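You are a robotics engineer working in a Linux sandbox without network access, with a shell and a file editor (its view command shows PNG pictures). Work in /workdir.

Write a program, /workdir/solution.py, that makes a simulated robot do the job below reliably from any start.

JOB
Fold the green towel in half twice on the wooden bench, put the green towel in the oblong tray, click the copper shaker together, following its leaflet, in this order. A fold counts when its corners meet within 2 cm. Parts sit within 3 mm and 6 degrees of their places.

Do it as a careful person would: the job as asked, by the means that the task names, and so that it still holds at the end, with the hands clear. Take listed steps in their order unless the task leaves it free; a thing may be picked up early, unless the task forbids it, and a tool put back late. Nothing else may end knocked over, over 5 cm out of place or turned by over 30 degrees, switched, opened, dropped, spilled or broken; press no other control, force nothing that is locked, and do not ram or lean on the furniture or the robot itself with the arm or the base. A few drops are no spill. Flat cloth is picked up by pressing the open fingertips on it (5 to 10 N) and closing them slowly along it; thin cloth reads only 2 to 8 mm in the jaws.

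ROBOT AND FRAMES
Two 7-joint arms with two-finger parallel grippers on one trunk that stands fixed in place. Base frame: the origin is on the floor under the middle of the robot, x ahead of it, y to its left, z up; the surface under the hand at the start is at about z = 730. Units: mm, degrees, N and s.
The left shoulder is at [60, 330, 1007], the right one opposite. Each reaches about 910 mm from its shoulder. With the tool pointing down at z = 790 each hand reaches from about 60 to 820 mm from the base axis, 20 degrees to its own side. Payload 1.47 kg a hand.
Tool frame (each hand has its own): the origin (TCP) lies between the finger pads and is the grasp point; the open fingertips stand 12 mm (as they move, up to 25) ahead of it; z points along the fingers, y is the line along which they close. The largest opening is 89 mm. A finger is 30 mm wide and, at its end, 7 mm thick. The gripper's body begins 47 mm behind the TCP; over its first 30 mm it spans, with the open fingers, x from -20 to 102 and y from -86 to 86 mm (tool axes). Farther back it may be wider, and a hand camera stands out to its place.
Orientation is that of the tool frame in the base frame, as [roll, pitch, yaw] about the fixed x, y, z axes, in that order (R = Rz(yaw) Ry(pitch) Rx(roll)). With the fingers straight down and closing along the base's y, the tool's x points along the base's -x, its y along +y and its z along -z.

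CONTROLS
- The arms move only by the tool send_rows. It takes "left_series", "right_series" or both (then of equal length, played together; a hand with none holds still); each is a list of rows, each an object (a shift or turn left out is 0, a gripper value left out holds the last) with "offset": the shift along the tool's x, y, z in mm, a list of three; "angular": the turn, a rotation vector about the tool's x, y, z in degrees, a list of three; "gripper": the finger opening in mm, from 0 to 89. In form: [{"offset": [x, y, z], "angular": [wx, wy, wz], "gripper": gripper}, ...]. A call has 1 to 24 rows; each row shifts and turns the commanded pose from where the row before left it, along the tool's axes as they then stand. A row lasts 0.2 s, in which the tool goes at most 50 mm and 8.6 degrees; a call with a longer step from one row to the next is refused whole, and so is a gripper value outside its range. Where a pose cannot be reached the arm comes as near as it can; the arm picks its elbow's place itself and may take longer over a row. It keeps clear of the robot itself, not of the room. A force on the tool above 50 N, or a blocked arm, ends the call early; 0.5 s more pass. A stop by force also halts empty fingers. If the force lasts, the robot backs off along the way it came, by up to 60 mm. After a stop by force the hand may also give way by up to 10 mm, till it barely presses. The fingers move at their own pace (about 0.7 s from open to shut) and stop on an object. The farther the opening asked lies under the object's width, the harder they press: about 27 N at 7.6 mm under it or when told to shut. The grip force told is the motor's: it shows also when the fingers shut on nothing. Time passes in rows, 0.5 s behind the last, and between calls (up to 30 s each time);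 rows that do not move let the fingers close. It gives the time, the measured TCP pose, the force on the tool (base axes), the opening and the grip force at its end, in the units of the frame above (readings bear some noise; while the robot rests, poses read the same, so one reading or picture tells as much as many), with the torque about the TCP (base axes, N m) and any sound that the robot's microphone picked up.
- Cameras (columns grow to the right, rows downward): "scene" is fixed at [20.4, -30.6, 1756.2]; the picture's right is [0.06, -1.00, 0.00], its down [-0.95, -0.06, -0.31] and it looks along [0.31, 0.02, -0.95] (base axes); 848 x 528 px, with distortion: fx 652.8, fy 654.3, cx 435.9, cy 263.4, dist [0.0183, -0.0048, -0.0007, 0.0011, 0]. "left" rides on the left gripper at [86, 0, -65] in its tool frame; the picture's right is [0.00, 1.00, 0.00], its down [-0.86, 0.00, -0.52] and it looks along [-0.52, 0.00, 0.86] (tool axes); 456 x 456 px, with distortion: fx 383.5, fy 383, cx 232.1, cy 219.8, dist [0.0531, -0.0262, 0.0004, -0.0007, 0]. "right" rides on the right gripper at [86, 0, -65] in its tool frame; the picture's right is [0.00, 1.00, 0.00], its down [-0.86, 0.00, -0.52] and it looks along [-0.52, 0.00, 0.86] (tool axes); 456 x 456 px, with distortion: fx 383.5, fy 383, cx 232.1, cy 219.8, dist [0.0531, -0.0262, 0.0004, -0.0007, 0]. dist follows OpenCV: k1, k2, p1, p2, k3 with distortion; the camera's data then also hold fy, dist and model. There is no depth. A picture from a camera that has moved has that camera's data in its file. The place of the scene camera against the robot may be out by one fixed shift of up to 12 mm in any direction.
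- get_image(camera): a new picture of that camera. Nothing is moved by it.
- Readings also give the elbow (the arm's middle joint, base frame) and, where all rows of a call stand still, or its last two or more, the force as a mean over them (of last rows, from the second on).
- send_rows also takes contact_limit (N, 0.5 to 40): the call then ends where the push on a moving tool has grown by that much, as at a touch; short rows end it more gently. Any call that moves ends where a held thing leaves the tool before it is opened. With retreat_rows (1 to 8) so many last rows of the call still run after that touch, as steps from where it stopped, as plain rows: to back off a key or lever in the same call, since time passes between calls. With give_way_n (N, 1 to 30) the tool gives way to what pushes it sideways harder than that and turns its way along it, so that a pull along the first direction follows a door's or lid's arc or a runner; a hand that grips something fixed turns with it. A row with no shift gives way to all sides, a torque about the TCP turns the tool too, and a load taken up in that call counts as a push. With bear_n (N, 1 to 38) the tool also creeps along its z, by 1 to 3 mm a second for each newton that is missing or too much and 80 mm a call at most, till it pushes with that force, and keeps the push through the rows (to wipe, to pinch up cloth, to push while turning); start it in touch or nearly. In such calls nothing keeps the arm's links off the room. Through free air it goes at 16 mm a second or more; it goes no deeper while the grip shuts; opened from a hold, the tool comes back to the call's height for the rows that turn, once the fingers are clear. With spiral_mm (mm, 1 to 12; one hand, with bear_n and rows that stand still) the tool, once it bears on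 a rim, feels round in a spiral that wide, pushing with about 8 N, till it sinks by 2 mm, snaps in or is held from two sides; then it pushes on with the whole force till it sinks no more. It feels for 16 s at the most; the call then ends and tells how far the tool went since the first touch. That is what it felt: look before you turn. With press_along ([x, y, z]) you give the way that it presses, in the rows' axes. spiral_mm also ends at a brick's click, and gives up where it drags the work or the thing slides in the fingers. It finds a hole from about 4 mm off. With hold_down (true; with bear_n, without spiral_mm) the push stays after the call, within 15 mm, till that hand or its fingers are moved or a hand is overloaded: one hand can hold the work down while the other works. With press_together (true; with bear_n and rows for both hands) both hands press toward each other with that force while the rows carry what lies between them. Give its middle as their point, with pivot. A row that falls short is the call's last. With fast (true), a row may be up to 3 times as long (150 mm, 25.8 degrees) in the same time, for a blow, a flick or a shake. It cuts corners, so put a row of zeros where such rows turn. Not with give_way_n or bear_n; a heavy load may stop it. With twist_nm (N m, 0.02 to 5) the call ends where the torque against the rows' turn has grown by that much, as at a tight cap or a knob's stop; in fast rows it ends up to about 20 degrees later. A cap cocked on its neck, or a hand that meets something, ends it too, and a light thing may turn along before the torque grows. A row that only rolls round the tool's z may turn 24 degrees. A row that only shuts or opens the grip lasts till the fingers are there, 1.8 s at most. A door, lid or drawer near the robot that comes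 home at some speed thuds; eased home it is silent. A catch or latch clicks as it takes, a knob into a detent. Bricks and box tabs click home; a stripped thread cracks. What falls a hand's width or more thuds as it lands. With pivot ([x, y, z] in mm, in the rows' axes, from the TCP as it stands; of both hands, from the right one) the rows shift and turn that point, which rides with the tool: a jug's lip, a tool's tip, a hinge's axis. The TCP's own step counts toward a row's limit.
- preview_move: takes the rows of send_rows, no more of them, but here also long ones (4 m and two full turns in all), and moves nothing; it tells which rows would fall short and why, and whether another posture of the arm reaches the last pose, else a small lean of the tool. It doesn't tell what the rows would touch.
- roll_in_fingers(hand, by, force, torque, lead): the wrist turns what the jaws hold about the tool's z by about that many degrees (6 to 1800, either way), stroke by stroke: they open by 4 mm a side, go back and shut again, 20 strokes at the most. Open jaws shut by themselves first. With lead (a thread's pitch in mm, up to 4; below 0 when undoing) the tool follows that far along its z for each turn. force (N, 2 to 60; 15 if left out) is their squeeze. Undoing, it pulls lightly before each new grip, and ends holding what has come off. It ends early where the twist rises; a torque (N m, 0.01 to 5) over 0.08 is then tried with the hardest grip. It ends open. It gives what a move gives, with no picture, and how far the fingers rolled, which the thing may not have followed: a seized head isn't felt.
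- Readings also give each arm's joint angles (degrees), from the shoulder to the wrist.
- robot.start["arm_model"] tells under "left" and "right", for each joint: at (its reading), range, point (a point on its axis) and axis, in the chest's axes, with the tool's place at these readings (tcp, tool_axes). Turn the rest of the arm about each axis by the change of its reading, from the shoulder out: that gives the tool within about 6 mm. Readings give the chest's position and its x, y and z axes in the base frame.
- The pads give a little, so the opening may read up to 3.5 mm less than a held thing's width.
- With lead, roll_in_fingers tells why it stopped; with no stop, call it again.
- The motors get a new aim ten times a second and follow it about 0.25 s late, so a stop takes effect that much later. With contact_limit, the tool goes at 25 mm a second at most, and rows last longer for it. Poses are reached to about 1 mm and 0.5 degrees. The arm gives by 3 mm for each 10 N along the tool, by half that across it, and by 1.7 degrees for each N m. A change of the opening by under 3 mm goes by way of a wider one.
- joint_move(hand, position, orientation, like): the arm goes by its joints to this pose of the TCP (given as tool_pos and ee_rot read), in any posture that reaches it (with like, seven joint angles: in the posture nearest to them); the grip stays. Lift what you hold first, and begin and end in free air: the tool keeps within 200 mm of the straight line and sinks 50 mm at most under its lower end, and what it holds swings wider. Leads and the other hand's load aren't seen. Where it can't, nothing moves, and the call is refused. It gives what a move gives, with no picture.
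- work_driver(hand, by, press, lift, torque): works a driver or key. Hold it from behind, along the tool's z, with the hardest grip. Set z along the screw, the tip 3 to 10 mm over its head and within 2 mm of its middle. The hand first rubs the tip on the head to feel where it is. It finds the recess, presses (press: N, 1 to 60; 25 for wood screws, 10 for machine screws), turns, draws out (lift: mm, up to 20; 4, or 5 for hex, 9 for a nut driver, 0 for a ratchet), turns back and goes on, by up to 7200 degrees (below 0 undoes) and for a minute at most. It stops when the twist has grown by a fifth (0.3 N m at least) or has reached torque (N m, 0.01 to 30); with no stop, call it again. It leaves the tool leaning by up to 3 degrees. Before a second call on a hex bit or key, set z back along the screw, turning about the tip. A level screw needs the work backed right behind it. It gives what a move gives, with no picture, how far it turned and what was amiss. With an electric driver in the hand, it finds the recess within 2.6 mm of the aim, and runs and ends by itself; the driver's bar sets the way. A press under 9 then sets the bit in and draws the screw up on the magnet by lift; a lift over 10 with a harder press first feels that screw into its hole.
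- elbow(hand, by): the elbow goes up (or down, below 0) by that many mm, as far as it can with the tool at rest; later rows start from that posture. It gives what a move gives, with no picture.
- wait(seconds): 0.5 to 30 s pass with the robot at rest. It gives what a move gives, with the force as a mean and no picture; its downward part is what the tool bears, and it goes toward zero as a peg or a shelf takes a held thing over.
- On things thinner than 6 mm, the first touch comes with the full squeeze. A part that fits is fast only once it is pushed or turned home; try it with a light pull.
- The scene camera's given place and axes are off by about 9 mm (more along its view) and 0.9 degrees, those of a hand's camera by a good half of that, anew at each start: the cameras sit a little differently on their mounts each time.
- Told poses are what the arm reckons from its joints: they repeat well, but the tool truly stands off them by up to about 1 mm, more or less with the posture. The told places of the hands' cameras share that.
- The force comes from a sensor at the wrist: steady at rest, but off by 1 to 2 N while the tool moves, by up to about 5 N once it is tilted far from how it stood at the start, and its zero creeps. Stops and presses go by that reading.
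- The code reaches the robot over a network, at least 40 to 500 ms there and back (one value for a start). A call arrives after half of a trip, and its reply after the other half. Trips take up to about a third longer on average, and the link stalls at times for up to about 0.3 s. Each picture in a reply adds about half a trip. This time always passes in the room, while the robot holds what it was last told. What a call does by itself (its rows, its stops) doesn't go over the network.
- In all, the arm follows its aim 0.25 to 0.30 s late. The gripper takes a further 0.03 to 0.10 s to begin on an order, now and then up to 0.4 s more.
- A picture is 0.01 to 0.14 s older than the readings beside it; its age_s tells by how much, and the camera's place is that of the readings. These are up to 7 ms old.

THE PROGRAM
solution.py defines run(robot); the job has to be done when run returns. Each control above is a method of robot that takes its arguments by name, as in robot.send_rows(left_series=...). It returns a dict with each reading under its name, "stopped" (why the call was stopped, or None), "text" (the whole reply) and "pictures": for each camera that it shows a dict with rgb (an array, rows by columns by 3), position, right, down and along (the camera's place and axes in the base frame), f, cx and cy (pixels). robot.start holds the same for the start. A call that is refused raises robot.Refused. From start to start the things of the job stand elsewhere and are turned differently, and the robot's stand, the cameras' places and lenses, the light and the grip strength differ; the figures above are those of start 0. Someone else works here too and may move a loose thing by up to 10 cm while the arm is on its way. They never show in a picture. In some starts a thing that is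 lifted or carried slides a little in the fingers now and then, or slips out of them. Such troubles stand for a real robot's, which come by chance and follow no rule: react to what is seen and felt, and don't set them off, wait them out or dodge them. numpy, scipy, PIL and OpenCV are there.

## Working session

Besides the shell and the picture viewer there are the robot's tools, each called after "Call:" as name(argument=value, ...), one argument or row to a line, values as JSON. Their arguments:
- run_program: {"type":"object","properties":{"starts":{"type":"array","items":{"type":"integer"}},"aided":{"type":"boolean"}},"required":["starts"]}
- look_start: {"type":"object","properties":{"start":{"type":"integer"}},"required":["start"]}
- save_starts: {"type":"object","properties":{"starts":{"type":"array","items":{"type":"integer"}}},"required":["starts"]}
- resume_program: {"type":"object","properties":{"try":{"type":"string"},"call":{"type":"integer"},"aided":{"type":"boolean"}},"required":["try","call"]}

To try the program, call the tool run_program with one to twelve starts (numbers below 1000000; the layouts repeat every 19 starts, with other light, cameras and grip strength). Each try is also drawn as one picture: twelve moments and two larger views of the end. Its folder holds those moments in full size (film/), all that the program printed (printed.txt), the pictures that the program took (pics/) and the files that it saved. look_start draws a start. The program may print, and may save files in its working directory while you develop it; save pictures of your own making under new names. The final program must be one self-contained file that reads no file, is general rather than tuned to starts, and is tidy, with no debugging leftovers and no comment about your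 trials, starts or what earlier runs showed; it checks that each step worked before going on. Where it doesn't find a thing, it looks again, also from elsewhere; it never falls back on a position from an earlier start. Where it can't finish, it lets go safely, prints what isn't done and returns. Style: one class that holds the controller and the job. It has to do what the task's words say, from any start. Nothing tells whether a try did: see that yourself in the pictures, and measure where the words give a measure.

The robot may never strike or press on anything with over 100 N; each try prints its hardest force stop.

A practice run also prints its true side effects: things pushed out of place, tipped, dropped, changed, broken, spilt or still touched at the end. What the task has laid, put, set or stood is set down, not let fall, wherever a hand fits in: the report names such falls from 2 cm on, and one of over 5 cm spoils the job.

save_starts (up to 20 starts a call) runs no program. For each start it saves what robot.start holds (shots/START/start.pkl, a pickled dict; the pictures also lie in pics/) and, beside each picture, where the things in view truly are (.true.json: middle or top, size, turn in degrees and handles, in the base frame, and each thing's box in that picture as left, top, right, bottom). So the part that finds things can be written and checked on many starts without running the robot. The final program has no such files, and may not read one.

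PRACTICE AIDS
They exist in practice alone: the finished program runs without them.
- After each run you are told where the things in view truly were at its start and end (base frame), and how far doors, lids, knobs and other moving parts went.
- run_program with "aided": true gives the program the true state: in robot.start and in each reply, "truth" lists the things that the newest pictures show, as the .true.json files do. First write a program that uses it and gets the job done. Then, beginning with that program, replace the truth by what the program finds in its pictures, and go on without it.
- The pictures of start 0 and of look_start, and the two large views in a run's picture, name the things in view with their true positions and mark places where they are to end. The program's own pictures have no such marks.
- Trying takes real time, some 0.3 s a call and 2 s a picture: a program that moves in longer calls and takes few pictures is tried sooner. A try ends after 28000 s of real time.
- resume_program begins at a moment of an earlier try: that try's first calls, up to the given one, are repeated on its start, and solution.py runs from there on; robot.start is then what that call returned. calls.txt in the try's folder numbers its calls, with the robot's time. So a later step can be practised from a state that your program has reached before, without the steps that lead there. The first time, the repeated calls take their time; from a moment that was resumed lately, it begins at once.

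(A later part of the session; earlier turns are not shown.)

View /workdir/my/a.png

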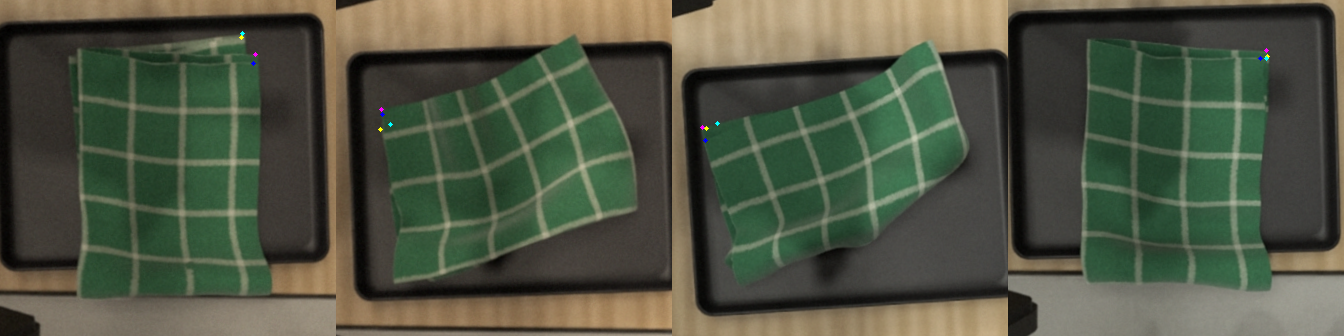

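```bash
cd /workdir/dev && ls
```

```text
a_geom.py
armgen.py
b2_parts.py
b3_corner.py
b_vision.py
bd.sh
c_ctrl.py
cn.py
core0.py
crop.py
d_towel.py
d_towel_035.py
d_towel_051.py
d_towel_057.py
d_towel_old.py
devmix.py
e1.py
e10.py
e2.py
e3.py
e4.py
e5.py
e6.py
e7.py
e8.py
e9.py
e_shaker.py
e_shaker_old.py
ed.py
ev.py
f1.py
f2.py
f2s.py
f3.py
f3s.py
f4.py
f5.py
f_main.py
final_062.py
g1.py
g10.py
g11.py
g12.py
g13.py
g14.py
g15.py
g16.py
g2.py
g3.py
g4.py
g5.py
g6.py
g7.py
g8.py
g9.py
g_run.py
h_dev.py
ids.py
ids_gen.py
last.sh
lg.sh
lib0.py
lint.py
lp.sh
m1.py
mk.sh
mkfinal.py
ml.py
mm.py
mock.py
mont.py
obj.py
off.py
pc.py
pp.py
rs.sh
sm.sh
st.py
t1.py
t10.py
t11.py
t12.py
t13.py
t14.py
t15.py
t2.py
t3.py
t4.py
t5.py
t6.py
t7.py
t8.py
t9.py
tl.sh
tr.py
tw.sh
vis0.py
ws.sh
x6.py
```

```bash
cd /workdir/dev && cat d_towel.py
```

```text
    # ------------------------------------------------------------ finding the towel and the tray

    def find_towel(self):
        """The towel's rough middle, from the scene camera or else from a hand's."""
        towel = see_towel(self.look("scene"), (550, 0), span=1400, scale=3.0)
        for hand in HANDS:
            if towel is None:
                spot = self.shoulder[hand] + [450.0, -SIDE[hand] * 130.0]
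                towel = see_towel(make_view(self.view_from_above(hand, spot, 490)), spot, span=900, scale=2.0)
                self.park(hand)
        if towel is None:
            raise RuntimeError("the towel is not seen")
        return towel.middle

    def calibrate(self, hand, middle):
        """Find how the hand camera sits on its mount, from three views of the flat towel."""
        out = self.azimuth(hand, middle)
        for turn in (110, 90, 125):
            pictures = [self.view_from_above(hand, middle, 360, out + way * turn, 20.0) for way in (-1, 1)]
            mount = fit_mount([self.view_from_above(hand, middle - [60.0, 0.0], 490, 0.0, 5.0)] + pictures, middle)
            if mount is not None:
                self.mount[hand] = mount
                return
        raise RuntimeError(f"the {hand} camera's views of the towel do not agree")

    def survey_towel(self, hand, middle, layers):
        """Measure the whole towel from above, aiming so far short of it that the fingers hide no corner."""
        height, short = {1: (490.0, 83.0), 2: (490.0, 40.0), 4: (340.0, 27.0)}[layers]
        for _ in range(4):
            view = make_view(self.view_from_above(hand, middle - [short, 0.0], height), self.mount[hand])
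            towel = see_towel(view, middle, BENCH_Z + layers * LAYER)
            if towel and towel.whole and towel.middle[0] > middle[0] - 15 * layers:
                return towel
            middle, height = towel.middle if towel else self.find_towel(), min(height + 80, 520.0)
        raise RuntimeError("the towel is not seen whole")

    def find_tray(self, around):
        for shift in ((-30, 0), (60, 120), (60, -120), (-100, 250)):
            spot = np.asarray(around) + shift
            self.tray = see_tray(make_view(self.view_from_above("left", spot, 450), self.mount["left"]), spot)
            if self.tray:
                self.note_tray(self.tray)
                return self.tray
        raise RuntimeError("the tray is not seen")

    def sight_corner(self, camera, guess, way):
        """The towel's corner that points along `way`, as that camera now sees it close to `guess`."""
        towel = see_towel(self.look(camera), guess, span=200)
        close = towel.outline[np.linalg.norm((towel.outline - guess) * [1, 3], axis=1) < 50] if towel else []
        return close[np.argmax(close @ way)] if len(close) else guess

    # ------------------------------------------------------------ handling cloth

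    def touch(self, poses, opening, force, floor=BENCH_Z):
        """Lower the fingertips onto the cloth at these poses and bear on it."""
        low = floor + tips(opening) + 9
        ready = self.move({hand: [(pose(p, low + above, p[3], p[4:]), opening) for above in (50, 12, 0)]
                           for hand, p in poses.items()}, step=35)
        return ready and self.move({hand: [(self.where(hand), opening)] * 9 for hand in poses}, bear_n=force)

    def pinch(self, edges, depth, force, tilt, floor=BENCH_Z):
        """Gather `depth` of cloth from an edge into the jaws: one finger pins it, the other sweeps it in.

        `edges` gives for each hand the point on the edge, the way out from the towel and the heading.
        """
        opening = depth + 6.0
        back = depth - opening / 2 - tips(opening) * np.sin(np.radians(tilt))
        poses = {hand: pose(point - outward * back, 0, heading, lean(bearing(-outward), tilt))
                 for hand, (point, outward, heading) in edges.items()}
        if not self.touch(poses, opening, force, floor):
            return False
        widths = np.append(np.linspace(opening, 0, int(opening / 5) + 3)[1:], [0, 0])
        self.move({hand: [(shifted(self.where(hand), edges[hand][1] * (w - opening) / 2,
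                                   0.8 * (tips(max(w, 19)) - tips(opening))), w)
                          for w in widths] for hand in edges}, bear_n=force)
        self.note(f"pinched w{[self.width(hand) for hand in edges]}")
        return all(self.width(hand) > 1.0 for hand in edges)

    def peel(self, starts, ends, height, low, parts):
        """Peel the held edge back and carry it along these parts of an arch that ends `low` above the bench."""
        return self.move({hand: [(pose(start[:2] + (ends[hand] - start[:2]) * part,
                                       BENCH_Z + 6 + tips(0) + height * np.sin(np.pi * part) + (low - 6) * part,
                                       start[3]), 0.0) for part in parts] for hand, start in starts.items()}, step=25)

    def lay(self, ends, onward, low):
        """Lower the held edge to `low` at `ends` and let go, the trailing finger standing still."""
        down = {hand: pose(end, low + tips(0), self.where(hand)[3]) for hand, end in ends.items()}
        self.move({hand: [(p, 0.0)] for hand, p in down.items()}, step=8)
        self.note("down")
        self.move({hand: [(shifted(p, onward * opening / 2, up), opening)
                          for opening, up in ((11, 0), (22, 0), (33, 0), (44, 0), (44, 15), (44, 60))]
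                   for hand, p in down.items()}, step=15)
        self.note("opened")

    def spread(self, strokes, length, floor=BENCH_Z):
        """Smooth `length` of cloth out: one finger pins it, the other strokes lightly away from that one.

        `strokes` gives for each hand the stroke's end, its way and the heading.
        """
        tilt, force = 3.0, 6.0
        poses = {hand: pose(end - onward * length, 0, heading, lean(bearing(onward), tilt))
                 for hand, (end, onward, heading) in strokes.items()}
        if self.touch(poses, 4.0, force, floor):
            widths = np.append(np.linspace(4, length, int(length / 5))[1:], [length] * 2)
            self.move({hand: [(shifted(self.where(hand), strokes[hand][1] * (w - 4) / 2,
                                       tips(w) - tips(4) + np.radians(tilt) * (w - 4) / 2), w)
                              for w in widths] for hand in strokes}, bear_n=force)
        self.rise(strokes, 80)

    def slide(self, ways, turn=0.0, opening=70.0, force=5.0, floor=BENCH_Z):
        """Press the open fingers on the towel, slide it and then turn it; `ways` gives each hand's start and shift."""
        starts = {hand: start for hand, (start, _) in ways.items()}
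        self.rise(starts, 140)
        if (all([self.swing(hand, pose(p, BENCH_Z + 180, p[3])) for hand, p in starts.items()])
                and self.touch(starts, opening, force, floor + 5)):
            for turned in sorted({0.0, turn}, key=abs):
                self.move({hand: [(pose(p[:2] + shift, self.where(hand)[2], p[3] + turned), None)]
                           for hand, (p, shift) in ways.items()}, step=10, turn=7.6, bear_n=force)
        self.rise(starts)
        self.note(f"slid {[np.round(w[1]).tolist() for w in ways.values()]}".replace("[","(").replace("]",")"))

    def shift_corners(self, towel, end, left, right):
        """Bear on the wide towel close to its far (end 1) or near (-1) corners and shift these as given."""
        self.slide({hand: (pose(corner(towel, end, side) - 70 * (end * towel.ahead + side * towel.left), 0,
                                bearing(-side * towel.left)), shift)
                    for hand, side, shift in (("right", -1, right), ("left", 1, left))})

    # ------------------------------------------------------------ the towel's steps

    def draw_near(self, towel, bench_edge):
        """Slide the flat towel, if need be, so that its far edge is in reach and it is clear of leaflet and tray."""
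        too_far = max(distance(corner(towel, 1, side) - 55 * side * towel.left, self.shoulder[hand]) - REACH
                      for hand, side in SIDE.items())
        too_close = 50 - cKDTree(towel.outline).query(self.leaflet)[0].min(initial=1000.0)
        pull = max(min(max(too_far, too_close), towel.outline[:, 0].min() - bench_edge - 15), 0.0)
        gap = off_tray(self.tray, towel.outline).min()
        shift = -pull * towel.ahead - (17 - gap if gap < 8 else 0.0) * self.tray.left
        DBG("pull", too_far, too_close, gap, shift)
        if np.linalg.norm(shift) < 9:
            return towel
        self.shift_corners(towel, -1, shift, shift)
        self.park("left")
        return self.survey_towel("right", towel.middle + shift, 1)

    def pull_tray_off(self, towel, caught):
        """Hold the towel down close to where it is caught, pull the tray off it by the rim and set the tray back."""
        tray, heading = self.tray, bearing(self.tray.ahead)
        spots = [caught - inset * tray.left for inset in range(60, 380, 10)]
        spot = next((spot for spot in spots if distance(spot, self.shoulder["right"]) < REACH - 35), spots[-1])
        along = np.clip((caught - tray.middle) @ tray.ahead, -98.0, 98.0)
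        rim = pose(tray.middle + along * tray.ahead + (TRAY_SIZE[1] / 2 - 2) * tray.left,
                   TRAY_FLOOR_Z + 4 + tips(19), heading)
        self.swing("right", pose(spot, BENCH_Z + 180, heading))
        self.swing("left", shifted(rim, z=150))
        if (self.move({"left": [(shifted(rim, z=up), 44.0) for up in (60, 20, 0)] + [(rim, 0.0)] * 3}, step=25)
                and self.touch({"right": pose(spot, 0, heading)}, 0.0, 10.0)):
            self.move({"right": [(self.where("right"), None)] * 8}, bear_n=36, hold_down=True)
            hardest = 0.0
            for gone in range(8, 73, 4):
                moved = self.move({"left": [(shifted(rim, gone * tray.left), 0.0)]})
                pull = -tray.left @ self.state["left_force"][:2]
                hardest = max(hardest, pull)
                self.note(f"tug {gone} {pull:.1f} {self.state['right_force']}")
                if not moved or pull < hardest / 4 - 2 or pull > 40:
                    break
            self.move({"left": [(shifted(rim, min(gone, 22) * tray.left), 0.0)]}, step=8)
        self.grip(["left"], 44.0)
        self.rise(HANDS)

    def free_towel(self, towel):
        """Make sure that the towel's edge has not stayed caught at the tray; gives the towel as it then lies."""
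        for _ in range(3):
            gaps = off_tray(self.tray, towel.outline)
            DBG("free", gaps.min())
            if gaps.min() > 6:
                return towel
            self.pull_tray_off(towel, towel.outline[np.argmin(gaps)])
            self.note("freed")
            self.park("right")
            self.find_tray(self.tray.middle)
            self.park("left")
            towel = self.survey_towel("right", towel.middle, 1)
        raise RuntimeError("the towel does not come free of the tray")

    def flatten(self, towel):
        """Draw the far corners apart if the edge between them lies in wrinkles; gives the towel as it then lies."""
        for _ in range(2):
            slack = towel.sides[2] - distance(corner(towel, 1, 1), corner(towel, 1, -1))
            DBG("slack", slack)
            if slack > 10:
                self.shift_corners(towel, 1, np.zeros(2), -slack * towel.left)
                self.park("left")
                towel = self.survey_towel("right", towel.middle, 1)
        return towel

    def first_fold(self, towel, creased):
        """Bring the far edge onto the near one with both hands; gives the folded towel.

        A creased towel is held closer to its corners, which would else follow the crease.
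        """
        depth, usual = 38.0, 28 if creased else 55
        for inset, thinnest, thickest in ((usual, 2.0, 6.0), (usual - 7, 2.0, 6.0), (usual + 7, 1.0, 9.0)):
            edges = {hand: (edge_point(towel, corner(towel, 1, side) - side * inset * towel.left, towel.ahead),
                            towel.ahead, bearing(-side * towel.left)) for hand, side in (("right", -1), ("left", 1))}
            for hand, (point, _, heading) in edges.items():
                self.swing(hand, pose(point - 70 * towel.ahead, BENCH_Z + 250, heading))
            if self.pinch(edges, depth, 7.0, 0.0) and all(thinnest < self.width(hand) < thickest for hand in HANDS):
                break
            self.lay({hand: self.where(hand) for hand in HANDS}, towel.ahead, BENCH_Z + 8)
            self.rise(HANDS)
            self.park("left")
            towel = self.survey_towel("right", towel.middle, 1)
        else:
            raise RuntimeError("the towel's far edge does not come into the jaws")

        # The upper layer is laid a little long on the left, where the drag into the tray will shorten it.
        near = {hand: corner(towel, -1, side) for hand, side in SIDE.items()}
        holds = {hand: (3 - side * inset) * towel.left
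                 + ((corner(towel, 1, side) - edges[hand][0]) @ towel.ahead + depth - 2.5 - 2 * side) * towel.ahead
                 for hand, side in SIDE.items()}
        self.peel({hand: self.where(hand) for hand in HANDS},
                  {hand: near[hand] + holds[hand] + 10 * towel.ahead for hand in HANDS}, 60, 50, ARCH)
        self.note("over")
        near = {hand: self.sight_corner(hand, near[hand], side * towel.left - towel.ahead)
                for hand, side in SIDE.items()}
        self.lay({hand: near[hand] + holds[hand] for hand in HANDS}, -towel.ahead, BENCH_Z + 8)
        self.spread({hand: (near[hand] - 40 * side * towel.left + 2 * towel.ahead, -towel.ahead, edges[hand][2])
                     for hand, side in SIDE.items()}, 80)
        self.note("FOLD1")
        self.rise(HANDS)
        self.park("right")
        strip = self.survey_towel("left", towel.middle - towel.sides[0] / 4 * towel.ahead, 2)
        DBG("sides", towel.sides, strip.sides)
        if np.abs(strip.sides * [2, 2, 1] - towel.sides).max() > FOLD_SLACK:
            raise RuntimeError("the corners of the first fold do not meet")
        return strip

    def make_room(self, towel, bench_edge):
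        """Slide the once folded towel, if need be, so that it is on the bench with room for a hand at both ends."""
        hold = pose(corner(towel, -1, -1) + 66 * towel.ahead + 17 * towel.left, BENCH_Z + tips(46),
                    bearing(towel.ahead))
        points, outline = self.obstacles(PARTS[0]), cKDTree(towel.outline)

        def merit(shift):
            gaps = [10, room(shifted(hold, shift), 48, points)]
            gaps += [outline.query(self.places[part.name] - shift)[0] - part.size / 2 + 4
                     for part in PARTS if part.name in self.places]
            from_tray = off_tray(self.tray, towel.outline + shift).min()
            from_edge = towel.outline[:, 0].min() + shift[0] - bench_edge
            return 3 * min(gaps) + min(4 * from_tray, from_tray, 16) + min(from_edge, 3) - np.linalg.norm(shift) / 5

        best = max((np.array([x, y], float) for x in range(0, 91, 10) for y in range(-30, 51, 5)), key=merit)
        DBG("room", best, merit(best), merit(np.zeros(2)))
        if merit(best) < merit(np.zeros(2)) + 4:
            return towel
        self.park("left")
        self.shift_corners(towel, -1, best, best)
        self.park("right")
        return self.survey_towel("left", towel.middle + best, 2)

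    def second_fold(self, towel):
        """Bring the right end onto the left one; gives the folded towel."""
        hand = min(HANDS, key=lambda h: distance(corner(towel, -1, -SIDE[h]), self.shoulder[h]))
        if hand == "right":
            self.park("left")
            towel = self.survey_towel(hand, towel.middle, 2)
        sides = towel.sides
        # The upper half is laid a little toward the robot: the lower half's fold must stand out to be gripped later.
        back, spare = 7.0, 3.0
        for depth, lane, tilt, thickest in END_PINCHES:
            right, heading = -towel.left, bearing(towel.ahead)
            near, free = corner(towel, -1, 1), corner(towel, -1, -1)
            point = edge_point(towel, free + lane * towel.ahead, right)
            hold = (lane - back) * towel.ahead + ((free - point) @ right + depth - spare) * right
            self.swing(hand, pose(point - 20 * right, BENCH_Z + 200, heading))
            held = self.pinch({hand: (point, right, heading)}, depth, 8.0, tilt) and self.width(hand) < thickest
            arch = ({hand: self.where(hand)}, {hand: near + hold + 20 * right}, 95, 40)
            if held:
                tip = self.sight_corner("scene", free, right - towel.ahead)
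                self.peel(*arch, ARCH[:4])
                rest = see_towel(self.look("scene"), tip, span=200)
                DBG("rest", 999 if rest is None else np.linalg.norm(rest.outline - tip, axis=1).min(), tip - free, self.width(hand))
                self.note("lifted")
                if rest is None or np.linalg.norm(rest.outline - tip, axis=1).min() > 25:
                    break
            # The crease that this pinch leaves will shorten the upper half and bend it toward the robot.
            back, spare = 0.0, 11.0
            self.lay(arch[0], right, BENCH_Z + 10)
            towel = self.survey_towel(hand, towel.middle, 2)
        else:
            raise RuntimeError("the two layers of the towel's end do not come into the jaws")

        self.peel(*arch, ARCH[4:])
        self.lay({hand: near + hold}, towel.left, BENCH_Z + 14)
        for along in (lane, 25, 125):
            self.spread({hand: (near + along * towel.ahead + 6 * right, towel.left, heading)}, 84, BENCH_Z + 5)
        self.note("FOLD2")
        self.park("right")
        folded = self.survey_towel("left", towel.middle + sides[2] / 4 * towel.left, 4)
        DBG("sides", sides * [1, 1, 0.5], folded.sides)
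        if np.abs(folded.sides * [1, 1, 2] - sides).max() > FOLD_SLACK:
            raise RuntimeError("the corners of the second fold do not meet")
        return folded

    def lay_in_tray(self, towel):
        """Turn the towel's long fold toward the tray and draw it in over the rim by that fold; gives the towel."""
        tray = self.find_tray(self.tray.middle)
        place = tray.middle - 290 * tray.left
        turn = 90 + bearing(tray.ahead) - bearing(towel.ahead)
        out = self.azimuth("left", (place + towel.middle) / 2)
        self.slide({"left": (pose(towel.middle, 0, out - turn / 2), place - towel.middle)}, turn)
        towel = self.survey_towel("left", place, 4)
        if towel.sides[0] < towel.sides[2]:
            raise RuntimeError("the towel has not turned to fit the tray")
        for depth, lane in ((66, 0), (70, 10), (58, -10), (66, 0)):
            point = edge_point(towel, towel.middle + lane * towel.ahead, towel.left)
            width = (point - edge_point(towel, point, -towel.left)) @ towel.left
            floor = TRAY_FLOOR_Z if off_tray(tray, point) < 0 else BENCH_Z
            self.swing("left", pose(point - 40 * towel.left, BENCH_Z + 170, bearing(towel.ahead)))
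            held = self.pinch({"left": (point, towel.left, bearing(towel.ahead))}, depth, 10.0, 2.0, floor)
            lifted = pose(self.where("left"), BENCH_Z + 50 + tips(0), bearing(tray.ahead))
            end = lifted[:2]
            held = held and self.move({"left": [(lifted, 0.0)]}, step=10)
            self.note(f"lifted w{self.width('left')}")
            if held and self.width("left") > 3.8:
                end, floor = tray.middle + lane * tray.ahead + (width / 2 - depth + 16) * tray.left, TRAY_FLOOR_Z
                self.move({"left": [(pose(end - 30 * tray.left, lifted[2], lifted[3]), 0.0)]}, step=10)
            self.lay({"left": end}, tray.left, floor + 9)
            self.note("TRAY")
            towel = self.survey_towel("left", end - 30 * tray.left, 4)
            tray = self.find_tray(tray.middle)
            DBG("inside", off_tray(tray, towel.outline).max(), towel.sides)
            if off_tray(tray, towel.outline).max() < 2:
                return towel
        raise RuntimeError("the towel does not lie inside the tray")

    def even_up(self, towel, flat):
        """Stroke the upper layers back over the lowest one, if the rim has held that back, till the corners meet."""
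        for allowed in (13.0, 15.0, 17.0, None):
            top = see_top_corner(towel, flat, TRAY_FLOOR_Z + 5 * LAYER)
            way = shortfall(towel, top)
            DBG("short", way)
            if np.linalg.norm(way) < (allowed or FOLD_SLACK):
                return
            if allowed:
                start = pose(top + 52 * towel.ahead + 28 * towel.left, 0, bearing(towel.left))
                self.slide({"left": (start, 0.9 * (way + 4))}, opening=10.0, force=4.0, floor=TRAY_FLOOR_Z)
                self.note("EVEN")
                towel = self.survey_towel("left", towel.middle, 4)
        raise RuntimeError("the towel's corners no longer meet")
```

```bash
cd /workdir/dev && cat a_geom.py c_ctrl.py f_main.py g_run.py
```

```text
"""Fold the towel twice, lay it in the tray and click the shaker together.

Lengths are in mm and angles in degrees, in the robot's base frame. A pose is the vector
[x, y, z, heading, tilt x, tilt y]: the heading is the way the hand camera stands out, and the
tilt is a rotation vector that leans the fingers away from straight down.
"""
from collections import namedtuple
from types import SimpleNamespace

import cv2
import numpy as np
from scipy.optimize import least_squares
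from scipy.spatial import cKDTree
from scipy.spatial.transform import Rotation

HANDS = ("left", "right")
SIDE = {"left": 1, "right": -1}
OTHER = {"left": "right", "right": "left"}
BENCH_Z = 730.0
LAYER = 1.5
CLOTH_Z = BENCH_Z + LAYER
REACH = 718.0
OPEN = 89.0
CLEAR = 185.0
CAMERA_PLACE = np.array([86.0, 0.0, -65.0])
CAMERA_SLANT = 31.2
HAND_BOXES = [[(-22, -86, -120), (22, 86, -42)], [(0, -32, -110), (104, 32, -47)], [(-46, -46, -300), (46, 46, -80)]]
RAISE = 72.0
MOUNT_SPREAD = np.array([5.0, 5.0, 8.0, 0.5, 0.5, 0.5])
FOLD_SLACK = 22.0
ARCH = np.linspace(0.0, 1.0, 16)
# The pinches tried in turn on the end of the once folded towel: depth, lane, tilt, greatest thickness in the jaws.
END_PINCHES = ((40, 66, 0.5, 9.3), (44, 72, 0.5, 9.3), (40, 60, 0.5, 14), (47, 66, 2.0, 14))
TRAY_SIZE = np.array([268.0, 203.0])
TRAY_CORNER = 14.0
TRAY_FLOOR_Z = BENCH_Z + 4.0
TRAY_RIM_Z = BENCH_Z + 20.0

# The shaker's parts in the leaflet's order. rings: radius and height of the circles that make the outline;
# lip: those of its sharpest edge, across which the colour `mix` rises outward; seat: the foot's height in
# the finished shaker; hold: how far above the foot the fingertips end; rests: the tilts at which it can lie
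# with another outline than upright; marked: whether its top has dark marks, if only they tell it from its foot.
Part = namedtuple("Part", "name colour size rings lip mix seat hold snaps rests marked", defaults=(False, (), None))
PARTS = (
    Part("boot", "black", 58, rings=[(29, 0), (29, 18)], lip=[(29, 0), (29, 18)], mix=(1, 1, 1),
         seat=0.0, hold=4.0),
    Part("tin", "copper", 58, rings=[(22.5, 0), (29, 88)], lip=[(27.5, 88)], mix=(1, 0, 0),
         seat=4.0, hold=60.0, rests=(86, 180)),
    Part("strainer", "pale", 58, rings=[(25, 0), (29, 13.5)], lip=[(29, 13)], mix=(1, 0, -1),
         seat=80.0, hold=7.0, marked=True),
    Part("dome", "copper", 63, rings=[(31.5, 0), (31, 12), (25, 25), (14, 43)], lip=[(11.5, 43)], mix=(1, 0, -1),
         seat=81.5, hold=2.5, snaps=True, rests=(118, 180)),
    Part("cap", "copper", 34, rings=[(17, 0), (16.5, 19)], lip=[(17, 0), (16.5, 18)], mix=(0, 1, 1),
         seat=113.0, hold=5.0, snaps=True, rests=(91,), marked=False),
)


# ---------------------------------------------------------------- geometry

def wrap(angle, period=360.0):
    return (angle + period / 2) % period - period / 2


def bearing(v):
    return float(np.degrees(np.arctan2(v[1], v[0])))


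def direction(angle):
    return np.array([np.cos(np.radians(angle)), np.sin(np.radians(angle))])


def across(v):
    return np.array([-v[1], v[0]])


def unit(v):
    return np.asarray(v, float) / np.linalg.norm(v)


def distance(a, b):
    return float(np.hypot(a[0] - b[0], a[1] - b[1]))


def pose(xy, z, heading, tilt=(0.0, 0.0)):
    return np.array([xy[0], xy[1], z, heading, tilt[0], tilt[1]], float)


def shifted(p, xy=(0.0, 0.0), z=0.0):
    return p + np.array([xy[0], xy[1], z, 0.0, 0.0, 0.0])


def lean(toward, angle):
    """The tilt that points the fingers by `angle` toward the bearing `toward`."""
    return -across(direction(toward)) * angle


def axes(p):
    upright = Rotation.from_euler("xz", [180.0, p[3]], degrees=True)
    return (Rotation.from_rotvec([p[4], p[5], 0.0], degrees=True) * upright).as_matrix()


def tips(opening):
    """How far the fingertips stand ahead of the TCP; they swing forward as the jaws shut."""
    return float(np.sqrt(55.0 ** 2 - (opening / 2 - 9.5) ** 2) - 30.0)


def view_pose(target, height, heading, slant=0.0):
    """The pose from which the hand camera, `height` above the bench, looks at `target`."""
    p = pose((0, 0), 0, heading, lean(heading, CAMERA_SLANT - slant))
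    camera = np.append(target[:2] + direction(heading) * height * np.tan(np.radians(slant)), BENCH_Z + height)
    p[:3] = camera - axes(p) @ CAMERA_PLACE
    return p


def circle(count):
    return direction(np.arange(count) * 360.0 / count).T


def room(p, opening, points):
    """The least distance of these points from the hand at this pose; below 0 inside it."""
    boxes = np.array([[(-15, -opening / 2 - 14, -40), (15, opening / 2 + 14, tips(opening))]] + HAND_BOXES)
    local = ((points - p[:3]) @ axes(p))[:, None]
    return float(np.maximum(boxes[:, 0] - local, local - boxes[:, 1]).max(-1).min(initial=1000.0))

class Job:
    """The controller of both arms and the steps of the job."""

    def __init__(self, robot):
        self.robot = robot
        self.state = robot.start
        self.arm_model = robot.start["arm_model"]
        self.chest = np.array(robot.start["chest position"], float)
        self.shoulder = {hand: self.chest[:2] + self.arm_model[hand]["point"][0][:2] for hand in HANDS}
        self.mount = {camera: np.zeros(6) for camera in ("scene",) + HANDS}
        self.tray = None
        self.places = {}
        self.leaflet = np.zeros((0, 2))
        self.snaps = 0
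        self.left_to_do = ["folding the towel twice", "putting it in the tray", "clicking the shaker together"]

    # ------------------------------------------------------------ controller

    def call(self, control, **arguments):
        reply = getattr(self.robot, control)(**arguments)
        if "left_tool_pos" in reply:
            self.state = reply
        self.snaps += any(line.startswith("heard") and "snap" in line for line in reply["text"].splitlines())
        return reply

    def picture(self, camera):
        return self.call("get_image", camera=camera)["pictures"][camera]

    def look(self, camera):
        return make_view(self.picture(camera), self.mount[camera])

    def width(self, hand):
        return self.state[hand + "_grip_width"]

    def azimuth(self, hand, xy):
        return bearing(np.asarray(xy[:2]) - self.shoulder[hand])

    def unwound(self, hand, p):
        """The pose with its heading counted so that turning to it never crosses the wrist's end stop."""
        out = self.azimuth(hand, p)
        return pose(p, p[2], out + wrap(p[3] - out), p[4:])

    def where(self, hand):
        turn = Rotation.from_euler("xyz", self.state[hand + "_ee_rot"], degrees=True)
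        tilt = Rotation.align_vectors([turn.as_matrix()[:, 2]], [[0.0, 0.0, -1.0]])[0]
        place = self.state[hand + "_tool_pos"]
        heading = bearing((tilt.inv() * turn).as_matrix()[:, 0])
        return self.unwound(hand, pose(place, place[2], heading, tilt.as_rotvec(degrees=True)))

    def move(self, paths, step=45.0, turn=7.0, **options):
        """Take each hand through its list of (pose, opening), in step; False if that was cut short."""
        at = {hand: self.where(hand) for hand in paths}
        rows = {hand: [] for hand in paths}
        for points in zip(*paths.values()):
            goal = {hand: self.unwound(hand, p) for hand, (p, _) in zip(paths, points)}
            ways = [goal[hand] - at[hand] for hand in paths]
            count = 1 + int(max(max(np.linalg.norm(way[:3]) / step, np.linalg.norm(way[3:]) / turn) for way in ways))
            for hand, (_, opening) in zip(paths, points):
                stations = np.linspace(at[hand], goal[hand], count + 1)
                for a, b in zip(stations, stations[1:]):
                    row = {"offset": (axes(a).T @ (b - a)[:3]).tolist(),
                           "angular": Rotation.from_matrix(axes(a).T @ axes(b)).as_rotvec(degrees=True).tolist()}
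                    if opening is not None:
                        row["gripper"] = float(opening)
                    rows[hand].append(row)
            at = goal
        for first in range(0, max(map(len, rows.values())), 24):
            series = {hand + "_series": rows[hand][first:first + 24] for hand in rows}
            reply = self.call("send_rows", **series, **options)
            if reply["stopped"] or "out of reach" in reply["text"]:
                return False
        return True

    def posture(self, hand, p):
        """Joint angles that reach the pose with the elbow up, and by how much they miss it."""
        model = self.arm_model[hand]
        p = self.unwound(hand, p)
        out, wanted, sign = self.azimuth(hand, p), axes(p), np.sign(model["axis"][0][2])

        def miss(angles):
            tcp, frame = np.array(model["tcp"], float), np.array(model["tool_axes"], float).T
            for k in reversed(range(7)):
                turn = Rotation.from_rotvec(unit(model["axis"][k]) * (angles[k] - model["at"][k]), degrees=True)
                tcp, frame = model["point"][k] + turn.apply(tcp - model["point"][k]), turn.as_matrix() @ frame
            return np.r_[self.chest + tcp - p[:3], 200 * (frame - wanted).ravel(), 0.05 * angles[2]]

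        low, high = np.array(model["range"]).T
        guess = np.clip([sign * out, 0.0, 0.0, 100.0, 0.0, 70.0, -sign * (p[3] - out)], low + 1, high - 1)
        fit = least_squares(miss, guess, bounds=(low, high), max_nfev=30)
        return fit.x, float(np.linalg.norm(fit.fun[:-1]))

    def swing(self, hand, *choices):
        """Go through free air to the first of these poses that the arm can take; False if there is none."""
        for p in choices:
            angles, miss = self.posture(hand, p)
            if miss > 5.0:
                continue
            try:
                reply = self.call("joint_move", hand=hand, position=p[:3].tolist(), like=angles.tolist(),
                                  orientation=Rotation.from_matrix(axes(p)).as_euler("xyz", degrees=True).tolist())
            except self.robot.Refused:
                if self.move({hand: [(p, None)]}):
                    return True
            else:
                if not reply["stopped"]:
                    return True
        return False

    def rise(self, hands, height=220.0):
        """Lift these hands straight up to that height above the bench."""
        for _ in range(2):
            low = {hand: self.where(hand) for hand in hands if self.where(hand)[2] < BENCH_Z + height - 8}
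            if low:
                self.move({hand: [(pose(p, BENCH_Z + height, p[3], p[4:]), None)] for hand, p in low.items()})

    def grip(self, hands, opening):
        if any(abs(self.width(hand) - opening) > 3 for hand in hands):
            self.move({hand: [(self.where(hand), opening)] * 3 for hand in hands})

    def park(self, hand):
        self.rise([hand])
        place = pose(self.shoulder[hand] + [240.0, SIDE[hand] * 140.0], BENCH_Z + 320, 0.0)
        if np.abs(self.where(hand) - place).max() > 10:
            self.swing(hand, place)

    def view_from_above(self, hand, target, height, heading=0.0, slant=3.0):
        """Aim the hand camera at `target`, from another side if the arm cannot do it from this one."""
        self.rise([hand])
        self.grip([hand], OPEN)
        out = self.azimuth(hand, target)
        self.swing(hand, view_pose(target, height, heading, slant),
                   *(view_pose(target, height, out, other) for other in (0.0, 15.0, -15.0, -30.0)))
        return self.picture(hand)


    # ------------------------------------------------------------ the job

    def do(self):
        self.rise(HANDS, 330)
        self.park("right")
        self.park("left")
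        middle = self.find_towel()
        self.calibrate("left", middle)
        self.find_tray(middle + [0.0, 330.0])
        self.park("left")
        self.calibrate("right", middle)
        beside = middle - [0.0, 345.0]
        self.find_parts(PARTS[0], beside)
        towel = self.survey_towel("right", middle, 1)
        bench_edge = see_bench_edge(towel)
        towel = self.draw_near(towel, bench_edge)
        freed = self.free_towel(towel)
        flat = self.flatten(freed)
        strip = self.first_fold(flat, creased=freed is not towel)
        towel = self.second_fold(self.make_room(strip, bench_edge))
        self.left_to_do.pop(0)
        self.even_up(self.lay_in_tray(towel), flat)
        self.left_to_do.pop(0)
        if self.V.get("shaker", 1): self.build_shaker(beside, middle)
        self.left_to_do.pop(0)

    def stand_clear(self):
        """Let go of whatever is held, close above where it rests, and take both hands away."""
        for hand in HANDS:
            if self.state[hand + "_grasp_force"] > 2:
                here = self.where(hand)
                self.move({hand: [(pose(here, BENCH_Z + 8 + tips(self.width(hand)), here[3]), None)]},
                          step=5, contact_limit=4.0)
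                self.grip([hand], min(self.width(hand) + 18, OPEN))
        for hand in HANDS:
            self.park(hand)


def run(robot):
    job = Job(robot)
    try:
        job.do()
    except (RuntimeError, robot.Refused) as trouble:
        print(f"Stopped, as {trouble}. Not done: {', '.join(job.left_to_do)}.")
    job.stand_clear()
```

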